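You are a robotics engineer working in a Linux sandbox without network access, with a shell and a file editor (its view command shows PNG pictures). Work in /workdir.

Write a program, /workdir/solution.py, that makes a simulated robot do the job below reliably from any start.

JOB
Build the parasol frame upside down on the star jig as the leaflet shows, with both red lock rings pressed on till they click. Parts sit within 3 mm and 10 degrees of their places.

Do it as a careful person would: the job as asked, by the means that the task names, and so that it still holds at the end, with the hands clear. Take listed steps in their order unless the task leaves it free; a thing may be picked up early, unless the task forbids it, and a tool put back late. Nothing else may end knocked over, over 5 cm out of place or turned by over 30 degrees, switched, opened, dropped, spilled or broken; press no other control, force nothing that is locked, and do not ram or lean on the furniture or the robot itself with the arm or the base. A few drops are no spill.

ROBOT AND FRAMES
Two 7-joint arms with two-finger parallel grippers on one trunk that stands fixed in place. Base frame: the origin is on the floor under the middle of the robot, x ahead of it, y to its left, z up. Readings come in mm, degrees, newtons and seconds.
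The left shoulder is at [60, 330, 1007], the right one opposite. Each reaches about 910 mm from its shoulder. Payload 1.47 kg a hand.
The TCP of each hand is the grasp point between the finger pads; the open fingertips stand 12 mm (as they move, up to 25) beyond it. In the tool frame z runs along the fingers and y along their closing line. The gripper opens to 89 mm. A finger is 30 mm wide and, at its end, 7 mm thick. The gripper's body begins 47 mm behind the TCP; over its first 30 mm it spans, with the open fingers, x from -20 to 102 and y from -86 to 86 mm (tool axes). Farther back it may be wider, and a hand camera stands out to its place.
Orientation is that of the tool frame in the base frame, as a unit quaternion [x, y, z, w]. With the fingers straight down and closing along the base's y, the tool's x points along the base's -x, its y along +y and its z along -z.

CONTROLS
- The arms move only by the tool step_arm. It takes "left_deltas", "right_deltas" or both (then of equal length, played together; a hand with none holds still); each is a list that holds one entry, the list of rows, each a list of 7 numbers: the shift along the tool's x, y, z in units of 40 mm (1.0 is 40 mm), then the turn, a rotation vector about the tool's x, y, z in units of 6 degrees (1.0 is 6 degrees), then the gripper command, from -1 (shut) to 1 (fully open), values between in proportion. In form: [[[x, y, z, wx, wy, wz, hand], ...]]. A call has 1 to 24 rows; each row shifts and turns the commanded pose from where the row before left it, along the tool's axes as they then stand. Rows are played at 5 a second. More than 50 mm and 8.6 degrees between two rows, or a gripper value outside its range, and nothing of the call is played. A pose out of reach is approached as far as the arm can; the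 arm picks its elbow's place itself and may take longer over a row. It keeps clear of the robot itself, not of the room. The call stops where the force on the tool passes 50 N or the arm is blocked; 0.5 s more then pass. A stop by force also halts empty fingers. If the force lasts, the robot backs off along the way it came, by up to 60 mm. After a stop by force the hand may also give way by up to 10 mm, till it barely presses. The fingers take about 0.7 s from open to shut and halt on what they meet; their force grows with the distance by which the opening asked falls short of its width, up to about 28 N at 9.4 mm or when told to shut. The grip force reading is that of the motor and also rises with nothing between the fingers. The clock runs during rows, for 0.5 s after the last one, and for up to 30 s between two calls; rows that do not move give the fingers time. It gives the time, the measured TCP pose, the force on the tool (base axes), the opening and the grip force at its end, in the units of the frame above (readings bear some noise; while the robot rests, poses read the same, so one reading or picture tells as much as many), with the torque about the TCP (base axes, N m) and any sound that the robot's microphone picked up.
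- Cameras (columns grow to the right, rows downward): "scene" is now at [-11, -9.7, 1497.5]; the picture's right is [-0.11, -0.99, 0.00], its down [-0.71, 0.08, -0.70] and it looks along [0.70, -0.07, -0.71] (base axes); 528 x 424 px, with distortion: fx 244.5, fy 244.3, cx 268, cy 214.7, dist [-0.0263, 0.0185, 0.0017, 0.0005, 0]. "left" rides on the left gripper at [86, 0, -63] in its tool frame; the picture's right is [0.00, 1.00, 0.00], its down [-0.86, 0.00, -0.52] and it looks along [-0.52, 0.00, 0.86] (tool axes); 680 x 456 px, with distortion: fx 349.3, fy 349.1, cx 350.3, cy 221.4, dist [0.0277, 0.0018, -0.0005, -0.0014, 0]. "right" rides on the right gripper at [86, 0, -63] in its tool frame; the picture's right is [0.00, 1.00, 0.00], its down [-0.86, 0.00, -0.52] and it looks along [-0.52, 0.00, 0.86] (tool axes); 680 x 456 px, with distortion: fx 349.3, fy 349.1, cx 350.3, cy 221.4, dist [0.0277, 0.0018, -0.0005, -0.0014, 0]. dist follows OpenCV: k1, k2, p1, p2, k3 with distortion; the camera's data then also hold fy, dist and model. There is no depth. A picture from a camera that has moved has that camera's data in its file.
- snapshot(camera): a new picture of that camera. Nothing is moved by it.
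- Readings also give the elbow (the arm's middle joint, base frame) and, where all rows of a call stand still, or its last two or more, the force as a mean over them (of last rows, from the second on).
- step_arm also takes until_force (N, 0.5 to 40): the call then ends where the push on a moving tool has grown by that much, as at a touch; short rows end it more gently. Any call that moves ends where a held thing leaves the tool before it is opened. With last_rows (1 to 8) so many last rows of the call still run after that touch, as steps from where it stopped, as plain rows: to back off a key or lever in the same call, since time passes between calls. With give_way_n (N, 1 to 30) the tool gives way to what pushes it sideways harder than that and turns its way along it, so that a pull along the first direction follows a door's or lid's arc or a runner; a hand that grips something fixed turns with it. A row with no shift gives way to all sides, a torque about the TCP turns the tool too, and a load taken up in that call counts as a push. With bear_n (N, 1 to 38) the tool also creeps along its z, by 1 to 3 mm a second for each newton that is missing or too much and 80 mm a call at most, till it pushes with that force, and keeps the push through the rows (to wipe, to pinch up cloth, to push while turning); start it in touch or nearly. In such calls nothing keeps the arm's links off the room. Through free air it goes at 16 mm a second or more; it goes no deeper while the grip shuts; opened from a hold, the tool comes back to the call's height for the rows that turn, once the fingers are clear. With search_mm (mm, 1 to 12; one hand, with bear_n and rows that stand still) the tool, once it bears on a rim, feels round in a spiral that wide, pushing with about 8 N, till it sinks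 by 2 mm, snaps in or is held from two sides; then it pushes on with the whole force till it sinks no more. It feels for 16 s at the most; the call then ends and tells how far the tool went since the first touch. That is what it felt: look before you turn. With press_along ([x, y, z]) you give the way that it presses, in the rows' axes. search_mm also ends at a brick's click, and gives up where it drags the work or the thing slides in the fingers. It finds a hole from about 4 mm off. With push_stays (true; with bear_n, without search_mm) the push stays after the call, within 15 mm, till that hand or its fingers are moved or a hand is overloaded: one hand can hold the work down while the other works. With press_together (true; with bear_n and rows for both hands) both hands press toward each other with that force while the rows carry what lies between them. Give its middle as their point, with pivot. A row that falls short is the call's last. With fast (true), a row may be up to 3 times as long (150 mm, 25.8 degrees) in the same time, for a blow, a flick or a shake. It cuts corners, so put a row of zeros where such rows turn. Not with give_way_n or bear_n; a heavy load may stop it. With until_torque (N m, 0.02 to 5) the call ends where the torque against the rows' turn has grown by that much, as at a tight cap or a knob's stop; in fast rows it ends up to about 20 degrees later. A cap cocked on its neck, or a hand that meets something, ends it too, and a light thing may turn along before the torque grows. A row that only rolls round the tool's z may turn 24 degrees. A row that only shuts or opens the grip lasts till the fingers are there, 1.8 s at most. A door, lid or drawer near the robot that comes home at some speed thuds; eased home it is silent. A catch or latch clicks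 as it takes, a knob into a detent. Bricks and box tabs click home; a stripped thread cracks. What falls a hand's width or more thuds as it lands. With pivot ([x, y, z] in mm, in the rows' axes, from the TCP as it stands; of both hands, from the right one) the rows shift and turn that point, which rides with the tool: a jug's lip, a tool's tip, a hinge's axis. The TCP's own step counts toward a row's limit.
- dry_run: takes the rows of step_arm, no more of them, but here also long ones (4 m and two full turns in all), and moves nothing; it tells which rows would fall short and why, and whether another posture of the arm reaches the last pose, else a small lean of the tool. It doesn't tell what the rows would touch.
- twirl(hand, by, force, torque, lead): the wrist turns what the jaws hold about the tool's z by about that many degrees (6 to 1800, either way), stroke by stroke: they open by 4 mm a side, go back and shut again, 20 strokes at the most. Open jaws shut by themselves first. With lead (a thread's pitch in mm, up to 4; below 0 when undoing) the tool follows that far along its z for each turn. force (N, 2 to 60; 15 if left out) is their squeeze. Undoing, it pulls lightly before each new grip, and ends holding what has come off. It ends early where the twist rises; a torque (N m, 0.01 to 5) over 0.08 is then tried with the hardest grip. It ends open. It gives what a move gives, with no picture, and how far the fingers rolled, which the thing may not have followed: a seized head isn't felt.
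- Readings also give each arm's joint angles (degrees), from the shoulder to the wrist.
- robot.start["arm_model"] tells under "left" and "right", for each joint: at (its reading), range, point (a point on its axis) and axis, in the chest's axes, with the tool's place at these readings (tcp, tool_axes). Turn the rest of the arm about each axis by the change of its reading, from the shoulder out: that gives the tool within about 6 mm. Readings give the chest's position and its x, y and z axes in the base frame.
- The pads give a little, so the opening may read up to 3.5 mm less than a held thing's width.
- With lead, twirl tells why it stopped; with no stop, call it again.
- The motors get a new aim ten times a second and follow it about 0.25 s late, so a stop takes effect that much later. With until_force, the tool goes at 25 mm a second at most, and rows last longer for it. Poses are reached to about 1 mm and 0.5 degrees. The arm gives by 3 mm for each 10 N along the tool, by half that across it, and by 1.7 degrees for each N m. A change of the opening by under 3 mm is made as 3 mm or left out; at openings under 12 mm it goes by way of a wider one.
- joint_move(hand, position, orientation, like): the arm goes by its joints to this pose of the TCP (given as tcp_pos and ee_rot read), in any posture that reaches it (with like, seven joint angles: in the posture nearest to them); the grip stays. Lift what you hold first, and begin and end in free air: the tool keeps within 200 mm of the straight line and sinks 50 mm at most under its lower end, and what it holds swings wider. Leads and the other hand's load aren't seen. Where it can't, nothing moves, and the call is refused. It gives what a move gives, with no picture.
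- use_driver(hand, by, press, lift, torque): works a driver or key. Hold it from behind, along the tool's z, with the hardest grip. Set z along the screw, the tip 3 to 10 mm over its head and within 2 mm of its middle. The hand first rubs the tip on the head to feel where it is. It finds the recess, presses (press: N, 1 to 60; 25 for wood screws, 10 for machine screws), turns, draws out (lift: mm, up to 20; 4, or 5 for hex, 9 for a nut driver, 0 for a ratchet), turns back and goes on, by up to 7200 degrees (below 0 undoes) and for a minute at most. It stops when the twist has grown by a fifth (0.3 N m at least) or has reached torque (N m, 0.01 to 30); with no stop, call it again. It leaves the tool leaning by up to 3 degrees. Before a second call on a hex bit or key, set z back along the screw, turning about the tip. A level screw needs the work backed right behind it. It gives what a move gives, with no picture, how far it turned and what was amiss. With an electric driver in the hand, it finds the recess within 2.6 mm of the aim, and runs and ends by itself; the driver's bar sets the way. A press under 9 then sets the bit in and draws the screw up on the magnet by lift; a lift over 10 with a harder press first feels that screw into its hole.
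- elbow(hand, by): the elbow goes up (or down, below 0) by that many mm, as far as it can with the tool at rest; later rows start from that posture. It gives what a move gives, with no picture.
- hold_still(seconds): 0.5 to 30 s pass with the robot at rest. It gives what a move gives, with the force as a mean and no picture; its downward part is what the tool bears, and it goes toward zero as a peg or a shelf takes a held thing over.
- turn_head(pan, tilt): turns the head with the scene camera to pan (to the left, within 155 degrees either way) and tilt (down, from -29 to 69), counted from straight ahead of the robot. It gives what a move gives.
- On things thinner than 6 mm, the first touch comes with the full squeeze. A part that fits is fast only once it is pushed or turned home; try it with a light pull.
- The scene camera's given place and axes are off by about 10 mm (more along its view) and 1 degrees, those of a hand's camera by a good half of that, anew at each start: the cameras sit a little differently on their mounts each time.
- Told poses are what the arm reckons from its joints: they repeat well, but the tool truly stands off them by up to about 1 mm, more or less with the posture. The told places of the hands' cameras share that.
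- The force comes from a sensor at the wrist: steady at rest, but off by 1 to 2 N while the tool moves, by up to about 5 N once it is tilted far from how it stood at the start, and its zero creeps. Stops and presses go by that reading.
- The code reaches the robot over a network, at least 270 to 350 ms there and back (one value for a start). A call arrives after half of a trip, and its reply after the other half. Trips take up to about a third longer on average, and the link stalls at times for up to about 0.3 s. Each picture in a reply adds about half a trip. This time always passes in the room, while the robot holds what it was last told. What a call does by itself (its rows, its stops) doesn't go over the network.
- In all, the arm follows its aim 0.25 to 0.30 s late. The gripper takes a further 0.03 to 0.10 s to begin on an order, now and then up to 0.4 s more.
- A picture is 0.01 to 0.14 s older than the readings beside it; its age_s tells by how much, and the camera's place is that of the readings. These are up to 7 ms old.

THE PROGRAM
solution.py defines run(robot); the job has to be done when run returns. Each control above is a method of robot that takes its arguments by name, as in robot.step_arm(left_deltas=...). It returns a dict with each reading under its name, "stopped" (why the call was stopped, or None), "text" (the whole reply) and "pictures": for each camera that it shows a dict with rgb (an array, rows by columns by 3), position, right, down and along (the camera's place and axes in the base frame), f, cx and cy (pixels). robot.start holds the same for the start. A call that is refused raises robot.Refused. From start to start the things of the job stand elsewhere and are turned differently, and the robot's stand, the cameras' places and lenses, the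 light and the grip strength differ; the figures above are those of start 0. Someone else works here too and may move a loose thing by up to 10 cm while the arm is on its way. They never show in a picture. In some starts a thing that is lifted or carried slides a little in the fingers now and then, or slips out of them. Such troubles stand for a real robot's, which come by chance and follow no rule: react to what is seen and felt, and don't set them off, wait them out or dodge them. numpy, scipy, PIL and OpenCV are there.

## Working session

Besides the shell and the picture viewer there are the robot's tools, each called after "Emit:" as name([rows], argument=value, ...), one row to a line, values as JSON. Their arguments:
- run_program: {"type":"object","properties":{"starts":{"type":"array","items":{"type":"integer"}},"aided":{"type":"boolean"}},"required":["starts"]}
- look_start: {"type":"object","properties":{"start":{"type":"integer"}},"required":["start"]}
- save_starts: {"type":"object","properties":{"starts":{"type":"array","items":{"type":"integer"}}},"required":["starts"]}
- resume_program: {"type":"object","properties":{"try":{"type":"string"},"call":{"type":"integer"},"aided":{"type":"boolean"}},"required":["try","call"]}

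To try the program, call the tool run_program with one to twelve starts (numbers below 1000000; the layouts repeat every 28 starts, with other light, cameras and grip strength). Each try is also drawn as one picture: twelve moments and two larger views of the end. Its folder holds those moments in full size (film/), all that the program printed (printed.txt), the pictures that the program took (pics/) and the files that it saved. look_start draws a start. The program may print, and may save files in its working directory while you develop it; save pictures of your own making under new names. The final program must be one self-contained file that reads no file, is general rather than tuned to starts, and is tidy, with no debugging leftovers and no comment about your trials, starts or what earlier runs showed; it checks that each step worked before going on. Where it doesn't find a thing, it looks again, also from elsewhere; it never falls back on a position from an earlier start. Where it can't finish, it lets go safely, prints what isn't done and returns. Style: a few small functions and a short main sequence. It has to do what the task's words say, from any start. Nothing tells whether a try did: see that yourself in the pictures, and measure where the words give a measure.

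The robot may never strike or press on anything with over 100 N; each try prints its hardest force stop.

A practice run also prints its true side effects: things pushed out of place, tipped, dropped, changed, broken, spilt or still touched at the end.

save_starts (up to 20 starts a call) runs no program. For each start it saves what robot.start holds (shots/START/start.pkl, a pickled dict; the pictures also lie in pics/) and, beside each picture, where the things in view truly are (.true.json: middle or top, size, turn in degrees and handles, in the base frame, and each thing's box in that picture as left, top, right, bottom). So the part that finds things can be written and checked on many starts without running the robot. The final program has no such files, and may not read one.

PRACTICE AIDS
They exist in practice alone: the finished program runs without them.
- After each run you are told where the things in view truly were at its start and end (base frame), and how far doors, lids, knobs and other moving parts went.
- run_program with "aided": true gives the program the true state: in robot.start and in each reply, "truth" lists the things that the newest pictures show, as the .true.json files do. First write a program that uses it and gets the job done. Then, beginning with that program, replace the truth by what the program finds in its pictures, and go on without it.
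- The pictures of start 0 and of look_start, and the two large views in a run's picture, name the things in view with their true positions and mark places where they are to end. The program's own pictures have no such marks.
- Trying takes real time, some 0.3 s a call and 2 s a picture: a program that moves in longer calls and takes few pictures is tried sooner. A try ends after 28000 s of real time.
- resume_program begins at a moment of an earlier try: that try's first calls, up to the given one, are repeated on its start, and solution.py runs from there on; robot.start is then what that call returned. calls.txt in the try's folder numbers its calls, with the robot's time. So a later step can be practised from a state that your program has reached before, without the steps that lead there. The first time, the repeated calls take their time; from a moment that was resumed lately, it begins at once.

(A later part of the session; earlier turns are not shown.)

Emit:
run_program(starts=[0,13,10], aided=true)

```text
start 0: the program ran to its end; ended at 93 s after 41 calls; force stops 0; side effects: none; picture: runs/012_start0/film.png
truly, at the start (base frame, mm): star jig middle [615.0, -65.0, 797.0], turned -90.0 degrees; wide notch middle [452.0, 213.0, 750.0], turned 8.0 degrees; wide runner middle [688.0, -441.0, 767.0], turned 123.0 degrees; curved rib middle [630.0, 266.0, 785.0], turned 1.0 degrees; silver stretcher middle [621.0, -293.0, 761.0], turned -9.0 degrees; curved rib middle [631.0, 240.0, 785.0], turned 1.0 degrees; silver stretcher middle [617.0, -318.0, 761.0], turned -9.0 degrees; curved rib middle [631.0, 214.0, 785.0], turned 1.0 degrees; silver stretcher middle [613.0, -344.0, 761.0], turned -9.0 degrees; curved rib middle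 [631.0, 188.0, 785.0], turned 1.0 degrees; silver stretcher middle [609.0, -370.0, 761.0], turned -9.0 degrees; curved rib middle [631.0, 162.0, 785.0], turned 1.0 degrees; silver stretcher middle [605.0, -395.0, 761.0], turned -9.0 degrees; curved rib middle [632.0, 136.0, 785.0], turned 1.0 degrees; silver stretcher middle [601.0, -421.0, 761.0], turned -9.0 degrees; red lock ring middle [505.0, 289.0, 751.0], turned 98.0 degrees
truly, at the end (base frame, mm): star jig middle [615.0, -65.0, 797.0], turned -90.0 degrees; wide notch middle [616.0, -65.0, 770.0], turned -90.0 degrees; wide runner middle [688.0, -441.0, 767.0], turned 123.0 degrees; silver stretcher middle [621.0, -293.0, 761.0], turned -9.0 degrees; silver stretcher middle [617.0, -318.0, 761.0], turned -9.0 degrees; red lock ring middle [505.0, 289.0, 751.0], turned 98.0 degrees; red lock ring middle [505.0, -300.0, 753.0], turned -99.0 degrees; curved rib holder middle [601.0, 201.0, 775.0], turned -89.0 degrees; stretcher holder middle [592.0, -354.0, 752.0], turned -99.0 degrees; parasol leaflet middle [936.0, -126.0, 873.0], turned -80.0 degrees
held d [ 0.06 -1.27  0.53 -0.99  0.37 -0.13] 0.04888959 jig d [-0.25  0.2  -0.   -0.    0.    0.03]
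short 0 [-1.1  0.  -0.3]
short 5.05414531592265 [-1.3  0.   0. ] [   0.22   -0.14   15.04    0.22    0.17 -120.24]
[{'name': 'wide notch', 'centre': [616.0, -65.0, 770.0], 'size': [33.0, 33.0, 20.0], 'yaw': -90.0, 'tilt': 0, 'foot_top_z': [760.0, 780.0]}]

start 13: the program ran to its end; ended at 104 s after 41 calls; force stops 0; side effects: none; picture: runs/012_start13/film.png
truly, at the start (base frame, mm): star jig middle [415.0, -15.0, 797.0], turned -90.0 degrees; wide notch middle [298.0, 235.0, 759.0], turned -101.0 degrees; wide runner middle [482.0, -406.0, 767.0], turned -148.0 degrees; curved rib middle [423.0, 322.0, 785.0], turned 2.0 degrees; silver stretcher middle [400.0, -286.0, 761.0], turned -9.0 degrees; curved rib middle [424.0, 296.0, 785.0], turned 2.0 degrees; silver stretcher middle [396.0, -311.0, 761.0], turned -9.0 degrees; curved rib middle [425.0, 270.0, 785.0], turned 2.0 degrees; silver stretcher middle [392.0, -337.0, 761.0], turned -9.0 degrees; curved rib middle [426.0, 244.0, 785.0], turned 2.0 degrees; silver stretcher middle [388.0, -363.0, 761.0], turned -9.0 degrees; curved rib middle [426.0, 218.0, 785.0], turned 2.0 degrees; silver stretcher middle [384.0, -388.0, 761.0], turned -9.0 degrees; curved rib middle [427.0, 192.0, 785.0], turned 2.0 degrees; silver stretcher middle [380.0, -414.0, 761.0], turned -9.0 degrees; red lock ring middle [414.0, 222.0, 753.0], turned -165.0 degrees
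truly, at the end (base frame, mm): star jig middle [415.0, -15.0, 797.0], turned -90.0 degrees; wide notch middle [415.0, -15.0, 770.0], turned 90.0 degrees; wide runner middle [482.0, -406.0, 767.0], turned -148.0 degrees; curved rib middle [423.0, 322.0, 785.0], turned 2.0 degrees; silver stretcher middle [400.0, -286.0, 761.0], turned -9.0 degrees; curved rib middle [424.0, 296.0, 785.0], turned 2.0 degrees; silver stretcher middle [396.0, -311.0, 761.0], turned -9.0 degrees; silver stretcher middle [392.0, -337.0, 761.0], turned -9.0 degrees; silver stretcher middle [388.0, -363.0, 761.0], turned -9.0 degrees; silver stretcher middle [384.0, -388.0, 761.0], turned -9.0 degrees; silver stretcher middle [380.0, -414.0, 761.0], turned -9.0 degrees; red lock ring middle [301.0, -271.0, 753.0], turned -89.0 degrees; curved rib holder middle [395.0, 256.0, 775.0], turned -88.0 degrees; stretcher holder middle [372.0, -347.0, 752.0], turned -99.0 degrees; parasol leaflet middle [729.0, -42.0, 873.0], turned -78.0 degrees; white tray middle [745.0, -465.0, 755.0], turned -90.0 degrees
held d [0.36 0.28 0.59 0.02 0.45 0.29] 0.07706759 jig d [ 0.02  0.35 -0.02  0.   -0.    0.01]
short 0 [ 0.  -0.1  0.2]
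short 4.95150498853503 [ 1.3 -0.4  0.3] [ -0.4    0.47  14.93  -0.11  -0.24 179.86]
[{'name': 'wide notch', 'centre': [415.0, -15.0, 770.0], 'size': [33.0, 33.0, 20.0], 'yaw': 90.0, 'tilt': 0, 'foot_top_z': [760.0, 780.0]}]

start 10: the program ran to its end; ended at 82 s after 38 calls; force stops 0; side effects: none; picture: runs/012_start10/film.png
truly, at the start (base frame, mm): star jig middle [665.0, -65.0, 797.0], turned -90.0 degrees; wide notch middle [511.0, 302.0, 755.0], turned -163.0 degrees; wide runner middle [494.0, -334.0, 758.0], turned 31.0 degrees; curved rib middle [670.0, 278.0, 785.0], turned 0.0 degrees; silver stretcher middle [713.0, -294.0, 761.0], turned 1.0 degrees; curved rib middle [670.0, 252.0, 785.0], turned 0.0 degrees; silver stretcher middle [713.0, -320.0, 761.0], turned 1.0 degrees; curved rib middle [669.0, 226.0, 785.0], turned 0.0 degrees; curved rib middle [669.0, 200.0, 785.0], turned 0.0 degrees; silver stretcher middle [714.0, -372.0, 761.0], turned 1.0 degrees; curved rib middle [669.0, 174.0, 785.0], turned 0.0 degrees; silver stretcher middle [714.0, -398.0, 761.0], turned 1.0 degrees; curved rib middle [669.0, 148.0, 785.0], turned 0.0 degrees; silver stretcher middle [715.0, -424.0, 761.0], turned 1.0 degrees; red lock ring middle [671.0, 273.0, 753.0], turned 146.0 degrees; red lock ring middle [600.0, -321.0, 753.0], turned -89.0 degrees
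truly, at the end (base frame, mm): star jig middle [665.0, -65.0, 797.0], turned -90.0 degrees; wide notch middle [665.0, -65.0, 770.0], turned -150.0 degrees; wide runner middle [494.0, -334.0, 758.0], turned 31.0 degrees; curved rib middle [670.0, 278.0, 785.0], turned 0.0 degrees; silver stretcher middle [713.0, -294.0, 761.0], turned 1.0 degrees; curved rib middle [670.0, 252.0, 785.0], turned 0.0 degrees; silver stretcher middle [713.0, -320.0, 761.0], turned 1.0 degrees; red lock ring middle [671.0, 273.0, 753.0], turned 146.0 degrees; red lock ring middle [600.0, -321.0, 753.0], turned -89.0 degrees; curved rib holder middle [639.0, 213.0, 775.0], turned -90.0 degrees; stretcher holder middle [695.0, -359.0, 752.0], turned -89.0 degrees; parasol leaflet middle [1015.0, -50.0, 873.0], turned -85.0 degrees
held d [ 0.28 -2.39 -2.09 -0.89 -0.95 -0.66] 0.08908286 jig d [-0.42  0.45 -1.53  0.    0.    0.  ]
short 0 [0.1 0.1 0.5]
short 49.46660107309892 [-0.5  0.6  0.7] [-0.94  0.1  59.47  0.18 -0.09 -0.18]
[{'name': 'wide notch', 'centre': [665.0, -65.0, 770.0], 'size': [33.0, 33.0, 20.0], 'yaw': -150.0, 'tilt': 0, 'foot_top_z': [760.0, 780.0]}]
```

```bash
cd /workdir && ls && cat build.sh && wc -l src/*.py dev.py && cat src/a_base.py
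```

```text
__pycache__
build.sh
cal0.pkl
dev.py
lib0.py
old
pics
runs
shots
sol.py
solution.py
src
start0
summ.py
t1.py
t_round.py
up.py
vis0.py
#!/bin/bash
cd /workdir; python3 - <<'P'
import glob
open('sol.py','w').write('\n\n'.join(open(f).read() for f in sorted(glob.glob('src/[a-z]_*.py'))))
P
  435 src/a_base.py
  144 src/b_round.py
   97 src/c_take.py
   80 dev.py
  756 total
"""Builds the parasol frame upside down on the star jig.

Lengths are in mm and angles in degrees. A pose is a 4 x 4 matrix in the base frame.
"""
import itertools

import cv2
import numpy as np
from scipy.optimize import least_squares
from scipy.spatial.transform import Rotation

SHOULDERS = {"left": np.array([60, 330, 1007.0]), "right": np.array([60, -330, 1007.0])}
STRETCH = 642                   # the farthest that the wrist gets from the shoulder
OPEN = 89                       # the widest opening of the fingers
CLEAR = 925                     # height of the TCP at which a hand clears the work
X, Y, Z = np.eye(3)


class Trouble(Exception):
    """A step did not work."""


# ---------------------------------------------------------------- poses

def shift(*by):
    pose = np.eye(4)
    pose[:3, 3] = np.hstack(by)
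    return pose


def turn(vector):
    pose = np.eye(4)
    pose[:3, :3] = cv2.Rodrigues(np.radians(vector, dtype=float))[0]
    return pose


def nudge(six):
    """A shift and a rotation vector as one pose."""
    return shift(six[:3]) @ turn(six[3:])


def inv(pose):
    return np.linalg.inv(pose)


def carry(pose, points):
    return np.asarray(points, float) @ pose[:3, :3].T + pose[:3, 3]


def place_of(pose):
    return pose[:3, 3].copy()


def rotation_of(pose):
    return Rotation.from_matrix(pose[:3, :3]).as_rotvec(degrees=True)


def length(vector):
    return np.linalg.norm(vector, axis=-1)


def unit(vector):
    return vector / (length(vector)[..., None] + 1e-9)


def bearing(vector):
    return np.degrees(np.arctan2(vector[1], vector[0]))


def heading(yaw):
    return np.stack([np.cos(np.radians(yaw)), np.sin(np.radians(yaw)), 0 * yaw], -1)


def wrap(angle, period=360):
    return (angle + period / 2) % period - period / 2


def tilt_of(pose):
    return np.degrees(np.arccos(np.clip(pose[2, 2], -1, 1)))


def hand(yaw, pitch=0, roll=0):
    """The tool with its camera's side towards yaw, and its fingers leaning that way by pitch."""
    return turn(Z * yaw) @ turn(Y * -pitch) @ turn(X * (roll + 180))


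def lean_and_yaw(pose):
    """Splits a tool's pose so that it is turn(lean) @ hand(yaw)."""
    axis = np.cross(-Z, pose[:3, 2])
    lean = unit(axis) * (180 - tilt_of(pose))
    return lean, bearing((turn(-lean) @ pose)[:, 0])


# ---------------------------------------------------------------- pictures

def finger_tip(opening):
    """How far the fingertips stand beyond the TCP."""
    return np.interp(opening, [36, 60, OPEN], [24.4, 20, 11.5])


def blur(image, sigma):
    return cv2.GaussianBlur(image, (0, 0), sigma)


class View:
    """A picture from a hand's camera, in colours relative to the jig's plate."""

    def __init__(self, picture, arm):
        self.told = shift(picture["position"])
        axes = np.column_stack([picture["right"], picture["down"], picture["along"]])
        self.told[:3, :3] = Rotation.from_matrix(axes).as_matrix()
        self.camera = self.told @ arm.mount
        self.focus = np.array([picture["f"], picture["fy"]])
        self.centre = np.array([picture["cx"], picture["cy"]])
        self.lens = picture["dist"]
        self.tool = arm.pose
        self.rgb = (picture["rgb"] / arm.white).astype(np.float32)
        self.free = np.ones(self.rgb.shape[:2], np.uint8)
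        tip, half = finger_tip(arm.opening), arm.opening / 2
        outline = [(-0.7, tip), (8, tip), (14.5, tip - 8), (-0.7, -35), (27, -35)]
        for side in (-1, 1):
            self.hide(carry(self.tool, [(x, side * (half + y), z + 0.7) for x in (-16, 16) for y, z in outline]))

    def pixels(self, points, camera=None):
        seen = carry(inv(self.camera if camera is None else camera), points)
        x, y = np.moveaxis(np.clip(seen[..., :2] / np.maximum(seen[..., 2:], 1), -3, 3), -1, 0)
        k1, k2, p1, p2, k3 = self.lens
        r2 = x * x + y * y
        k = 1 + r2 * (k1 + r2 * (k2 + r2 * k3))
        bent = [x * k + 2 * p1 * x * y + p2 * (r2 + 2 * x * x), y * k + 2 * p2 * x * y + p1 * (r2 + 2 * y * y)]
        return np.stack(bent, -1) * self.focus + self.centre

    def hide(self, corners):
        """Leaves out the part of the picture that a convex body covers."""
        cv2.fillConvexPoly(self.free, cv2.convexHull(np.rint(self.pixels(corners)).astype(np.int32)), 0)

    def colours(self, pixels):
        """The colours at a table of pixels; NaN where nothing is seen."""
        pixels = pixels.astype(np.float32)
        rgb = cv2.remap(self.rgb, pixels, None, cv2.INTER_LINEAR, borderMode=cv2.BORDER_REPLICATE)
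        rgb[cv2.remap(self.free, pixels, None, cv2.INTER_NEAREST) == 0] = np.nan
        return rgb

    def plan(self, middle, half, step):
        """The picture laid on the level square about middle, and the place of each of its cells."""
        ticks = np.arange(-half, half + step / 2, step)
        places = middle + ticks[:, None, None] * Y + ticks[None, :, None] * X
        return self.colours(self.pixels(places)), places


def brightness(rgb):
    return rgb.mean(-1)


def redness(rgb):
    return (rgb[..., 0] - rgb[..., 1]) / (brightness(rgb) + 0.06)


def greenness(rgb):
    return (rgb[..., 1] - (rgb[..., 0] + rgb[..., 2]) / 2) / (brightness(rgb) + 0.06)


def warmth(rgb):
    return (rgb[..., 0] - rgb[..., 2]) / (brightness(rgb) + 0.06)


def purple(rgb):
    """Red and blue together: high on the grey plate, low on the green table."""
    return (rgb[..., 0] + rgb[..., 2]) / 2


# ---------------------------------------------------------------- arms

class Arm:
    """One arm with its gripper and camera. aim is the pose that it was last told."""

    def __init__(self, robot, side):
        self.robot, self.side, self.shoulder = robot, side, SHOULDERS[side]
        self.outward = np.sign(self.shoulder[1])
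        self.mount, self.white = np.eye(4), np.full(3, 170.0)
        self.read(robot.start)
        self.aim, self.grip, self.heard = self.pose, OPEN, ""

    def read(self, reply):
        self.pose = shift(reply[self.side + "_tcp_pos"])
        self.pose[:3, :3] = Rotation.from_quat(reply[self.side + "_ee_rot"]).as_matrix()
        self.opening = reply[self.side + "_width"]
        self.force = np.array(reply[self.side + "_ft_force"])
        self.wrist = reply[self.side + "_joint angles"][6]

    def azimuth(self, place):
        return bearing(place - self.shoulder)

    def stretch(self, pose):
        """How far from the shoulder the wrist has to be for this pose."""
        arm = carry(pose, -247 * Z) - self.shoulder
        along = arm @ pose[:3, 2]
        return np.hypot(length(arm - along * pose[:3, 2]) - 76, along)

    def strain(self, pose):
        """0 for an easy pose, 1 at the limit of the arm: stretched, folded up, or with the wrist wound up."""
        wrist = carry(pose, -247 * Z)
        folded = (400 - length((wrist - self.shoulder)[:2])) / 165
        wound = (abs(wrap(lean_and_yaw(pose)[1] - self.azimuth(wrist))) - 120) / 100
        return max(0, (self.stretch(pose) - 560) / (STRETCH - 560), folded, wound)

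    def rows(self, poses):
        steps = [inv(a) @ b for a, b in zip([self.aim] + poses, poses)]
        return [[*map(float, np.r_[place_of(s) / 40, rotation_of(s) / 6, 2 * self.grip / OPEN - 1])] for s in steps]

    def play(self, poses, **options):
        """Goes through the poses. Returns whether it got to the last one."""
        for first in range(0, len(poses), 24):
            start, batch = self.aim, poses[first:first + 24]
            reply = self.robot.step_arm(**{self.side + "_deltas": [self.rows(batch)]}, **options)
            self.read(reply)
            self.heard += reply["text"]
            self.aim, lag = batch[-1], inv(batch[-1]) @ self.pose
            if reply["stopped"] and "until_force" in options:
                way = unit(place_of(self.aim) - place_of(start))
                self.aim = shift(way * (way @ (place_of(self.pose) - place_of(self.aim)))) @ self.aim
                return False
            if reply["stopped"] or length(place_of(lag)) > 8 or length(rotation_of(lag)) > 3:
                self.aim = self.pose
                return False
            if length(self.force) < 1.5:
                self.aim = self.aim @ nudge(0.25 * np.r_[place_of(lag), rotation_of(lag)])
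        return True

    def route(self, origin, goal, step):
        """Poses on the straight way to the goal, with a turn that keeps the wrist within its range."""
        (lean, yaw), (new_lean, new_yaw) = lean_and_yaw(origin), lean_and_yaw(goal)
        start, end = place_of(origin), place_of(goal)
        spin = wrap(new_yaw - yaw)
        if abs(spin) > 30:
            yaw_by_wrist = self.azimuth(place_of(self.pose)) + self.outward * self.wrist
            yaw = yaw_by_wrist + wrap(yaw - yaw_by_wrist)
            spin = self.azimuth(end) + wrap(new_yaw - self.azimuth(end)) - yaw
        count = max(length(end - start) / step, np.hypot(spin, length(new_lean - lean)) / 7)
        shares = np.cumsum([0.5] + [1] * int(count) + [0.6, 0.2]) if count > 0.02 else np.ones(1)
        return [shift(start + s * (end - start)) @ turn(lean + s * (new_lean - lean)) @ hand(yaw + s * spin)
                for s in shares / shares[-1]]

    def go(self, *goals, step=45):
        poses = []
        for goal in goals:
            poses += self.route(poses[-1] if poses else self.aim, goal, step)
        if not self.play(poses + poses[-1:]):
            raise Trouble(f"the {self.side} arm did not get to {place_of(goals[-1]).round()}")

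    def aloft(self, pose):
        """The pose raised clear of the work, and drawn in if that is out of reach."""
        pose = shift(Z * max(CLEAR - pose[2, 3], 0)) @ pose
        while self.stretch(pose) > STRETCH:
            pose = shift(-5 * heading(self.azimuth(place_of(pose)))) @ pose
        return pose

    def travel(self, goal):
        """Goes up, over and down to the goal."""
        self.go(self.aloft(self.aim), self.aloft(goal), goal)

    def feel(self, goal, force, step=2.0):
        """Moves straight on to the goal, without turning. Returns how far short a touch stopped it."""
        start, way = self.aim, place_of(goal) - place_of(self.aim)
        shares = np.linspace(0, 1, int(length(way) / step) + 2)[1:]
        done = self.play([shift(share * way) @ start for share in shares], until_force=force)
        return 0 if done else length(place_of(goal) - place_of(self.aim))

    def fingers(self, opening):
        self.grip = opening
        self.play([self.aim] * 2)

    def look(self):
        return View(self.robot.snapshot(camera=self.side)["pictures"][self.side], self)

    def viewpoint(self, target, distance, twist=0, lean=31):
        """A pose in reach with the camera aimed at the target; lean 31 without twist looks straight down."""
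        back = shift(-np.array([86, 0, -63]) - distance * np.array([-0.518, 0, 0.856]))
        for more, swing in sorted(itertools.product(range(0, 40, 4), range(-120, 121, 15)), key=lambda c: c[0] + abs(c[1])):
            yaw = self.azimuth(target) + swing
            pose = shift(target) @ turn(heading(yaw - 90) * (lean + more)) @ hand(yaw + twist) @ back
            if self.strain(pose) < 0.9:
                return pose
        raise Trouble(f"the {self.side} camera cannot get to see {target.round()}")

    def look_at(self, target, distance, twist=0, lean=31):
        goal, self.grip = self.viewpoint(target, distance, twist, lean), OPEN
        if length(place_of(goal) - place_of(self.aim)) > 120 or self.aim[2, 3] < CLEAR - 90:
            self.travel(goal)
        else:
            self.go(goal)
        return self.look()

    def park(self):
        self.travel(shift(400, 500 * self.outward, 1020) @ hand(0))


# ---------------------------------------------------------------- fitting lines and edges

class Marks:
    """Points on a line or an edge of a model.

    The shade, a function of the colours, is higher on a line of this width than beside it;
    without a width it falls along `across`, over an edge.
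    """

    def __init__(self, points, along, across, shade, least, width=0, run=1.5):
        self.points, self.along, self.across = (a.reshape(-1, 3) for a in np.broadcast_arrays(points, along, across))
        self.shade, self.least, self.width, self.run = shade, least, width, run

    def seek(self, view, pose, reach):
        """Finds the marks within reach of where the pose puts them: (points, pixels, normals per mm)."""
        at, along, across = (view.pixels(carry(pose, self.points + d)) for d in (0, self.along, self.across))
        along, across = along - at, across - at
        normal = unit(along)[:, ::-1] * [1, -1]
        normal *= np.where((normal * across).sum(1) < 0, -1, 1)[:, None]
        scale = view.focus[0] / length(carry(pose, self.points) - place_of(view.camera))
        wing = np.hypot(0.9 * self.width * scale, 2.5) if self.width else np.full(len(at), 1.3)
        ticks = np.linspace(-1, 1, 2 * int(2 * reach * np.median(scale)) + 9)
        offsets = ticks * reach * scale[:, None]

        def shade_at(by):
            spots = at[:, None] + normal[:, None] * (offsets + by[:, None])[..., None]
            return self.shade(np.mean([view.colours(spots + k * self.run * along[:, None]) for k in (-1, -0.3, 0.3, 1)], 0))

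        before, after = shade_at(-wing), shade_at(wing)
        if self.width:
            middle = (shade_at(-wing / 4) + shade_at(wing / 4)) / 2
            score = middle - np.maximum(before, after)
        else:
            score = before - after
        score = np.nan_to_num(score, nan=-9)
        top = score.argmax(1)[:, None]
        peak = np.take_along_axis(score, top, 1)
        near = abs(offsets - np.take_along_axis(offsets, top, 1)) < wing[:, None] + 0.5
        weight = np.clip(score - peak / 2, 0, None) * near + 1e-9
        found = at + normal * ((weight * offsets).sum(1) / weight.sum(1))[:, None]
        good = (peak[:, 0] > self.least) & ~(near & (score == -9)).any(1) & (abs(ticks[top[:, 0]]) < 1)
        return self.points[good], found[good], (normal / scale[:, None])[good]


def misses(view, pose, sighting, camera=None):
    """How far, in mm, the pose puts marks from where they were seen."""
    points, pixels, normals = sighting
    return ((view.pixels(carry(pose, points), camera) - pixels) * normals).sum(1)


def sight(view, pose, marks, reach):
    return [np.concatenate(column) for column in zip(*(m.seek(view, pose, reach) for m in marks))]


def fit_marks(views, marks, pose, doubt, reaches):
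    """The pose that puts the marks where the views show them; doubt is how far each of its six numbers may be off."""
    six, doubt = np.zeros(6), np.array(doubt, float)
    for reach in reaches:
        seen = [(view, sight(view, pose @ nudge(six * doubt), marks, reach)) for view in views]

        def errors(x):
            return np.concatenate([misses(view, pose @ nudge(x * doubt), s) for view, s in seen] + [0.1 * x])

        six = least_squares(errors, six, loss="soft_l1" if reach > 3 else "cauchy", f_scale=0.3, max_nfev=15).x
    return pose @ nudge(six * doubt)


def agreeing(view, pose, marks, within=0.7):
    """How many of the marks are seen where the pose puts them."""
    return int((abs(misses(view, pose, sight(view, pose, marks, 2.5))) < within).sum())


# ---------------------------------------------------------------- the jig

# The jig's frame lies in the middle of its plate's top, with x along a red line.
TABLE, BOARD = -5.6, 3.4        # heights in that frame
SPOKES = heading(60.0 * np.arange(6))[:, None]
SIDES = heading(30 + 60.0 * np.arange(6))[:, None]
RED_LINES = Marks(SPOKES * np.arange(28, 130, 5)[:, None], SPOKES, np.cross(Z, SPOKES), redness, 0.05, width=1)
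PLATE_EDGES = Marks(140.2 * SIDES + np.cross(Z, SIDES) * np.arange(-55, 56, 10)[:, None],
                    np.cross(Z, SIDES), SIDES, purple, 0.08)


def hexagon(yaw, step):
    """+1 on the plate and -1 on a band about it."""
    ticks = np.arange(-190, 191, step)
    cells = ticks[:, None, None] * Y + ticks[None, :, None] * X
    out = (cells @ heading(yaw + 30 + 60.0 * np.arange(6)).T).max(-1)
    inside, band = (out < 138) & (out > 100), (out > 142) & (out < 162)
    return (inside / inside.sum() - band / band.sum()).astype(np.float32)


def spot_jig(view, level):
    """The jig's rough pose, from the grey hexagon on the green table."""
    rgb, places = view.plan(np.r_[view.camera[:2, 3], level], 480, 4)
    grey = np.nan_to_num(np.min([2 - 16 * greenness(rgb), 4 - 10 * warmth(rgb), 8 * brightness(rgb) - 3], 0).clip(-1, 1))
    scores = np.array([cv2.filter2D(grey, -1, hexagon(yaw, 4), borderType=cv2.BORDER_CONSTANT) for yaw in range(0, 60, 3)])
    best = np.unravel_index(scores.argmax(), scores.shape)
    if scores[best] > 0.9:
        return shift(places[best[1:]]) @ turn(Z * 3 * best[0])


def find_jig(arm):
    for x, y in ((560, 0), (560, 200), (560, -200), (400, 0), (700, 0)):
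        jig = spot_jig(arm.look_at(np.array([x, y, 745.0]), 430), 745)
        if jig is not None:
            return jig
    raise Trouble("the jig was not found")


def refit_jig(view, jig):
    """The jig's pose as this view has it."""
    return fit_marks([view], [RED_LINES, PLATE_EDGES], jig, [3, 3, 0.3, 0, 0, 1], (5, 2))


def calibrate(arm, jig):
    """Finds how the camera truly sits on the hand, and the jig's pose, from several looks at the jig."""
    views = [arm.look_at(place_of(jig), *how) for how in ((290, -75, 12), (240, -10, 55), (300, 0, 8), (290, 75, 12))]
    plate = carry(jig, SIDES * np.arange(40, 120, 10)[:, None])
    white = np.nanmedian([view.colours(view.pixels(plate)) for view in views], axis=(0, 1, 2))
    for view in views:
        view.rgb /= white
    x = np.zeros(12)
    doubt = np.array([5, 5, 8, 1, 1, 1, 20, 20, 10, 0.1, 0.1, 5])
    for reach in (24, 12, 5, 2):
        seen = [(view, sight(view, jig @ nudge(x[6:]), [RED_LINES, PLATE_EDGES], reach)) for view in views]

        def errors(x):
            return np.concatenate([misses(v, jig @ nudge(x[6:]), s, v.told @ nudge(x[:6])) for v, s in seen] + [0.3 * x / doubt])

        fit = least_squares(errors, x, loss="soft_l1" if reach > 5 else "cauchy", f_scale=0.4, max_nfev=30)
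        x = fit.x
        for view in views:
            view.camera = view.told @ nudge(x[:6])
    if (abs(fit.fun) < 0.6).sum() < 250:
        raise Trouble(f"the {arm.side} camera does not see the jig's lines well enough")
    arm.mount, arm.white = nudge(x[:6]), arm.white * white
    return jig @ nudge(x[6:])
```

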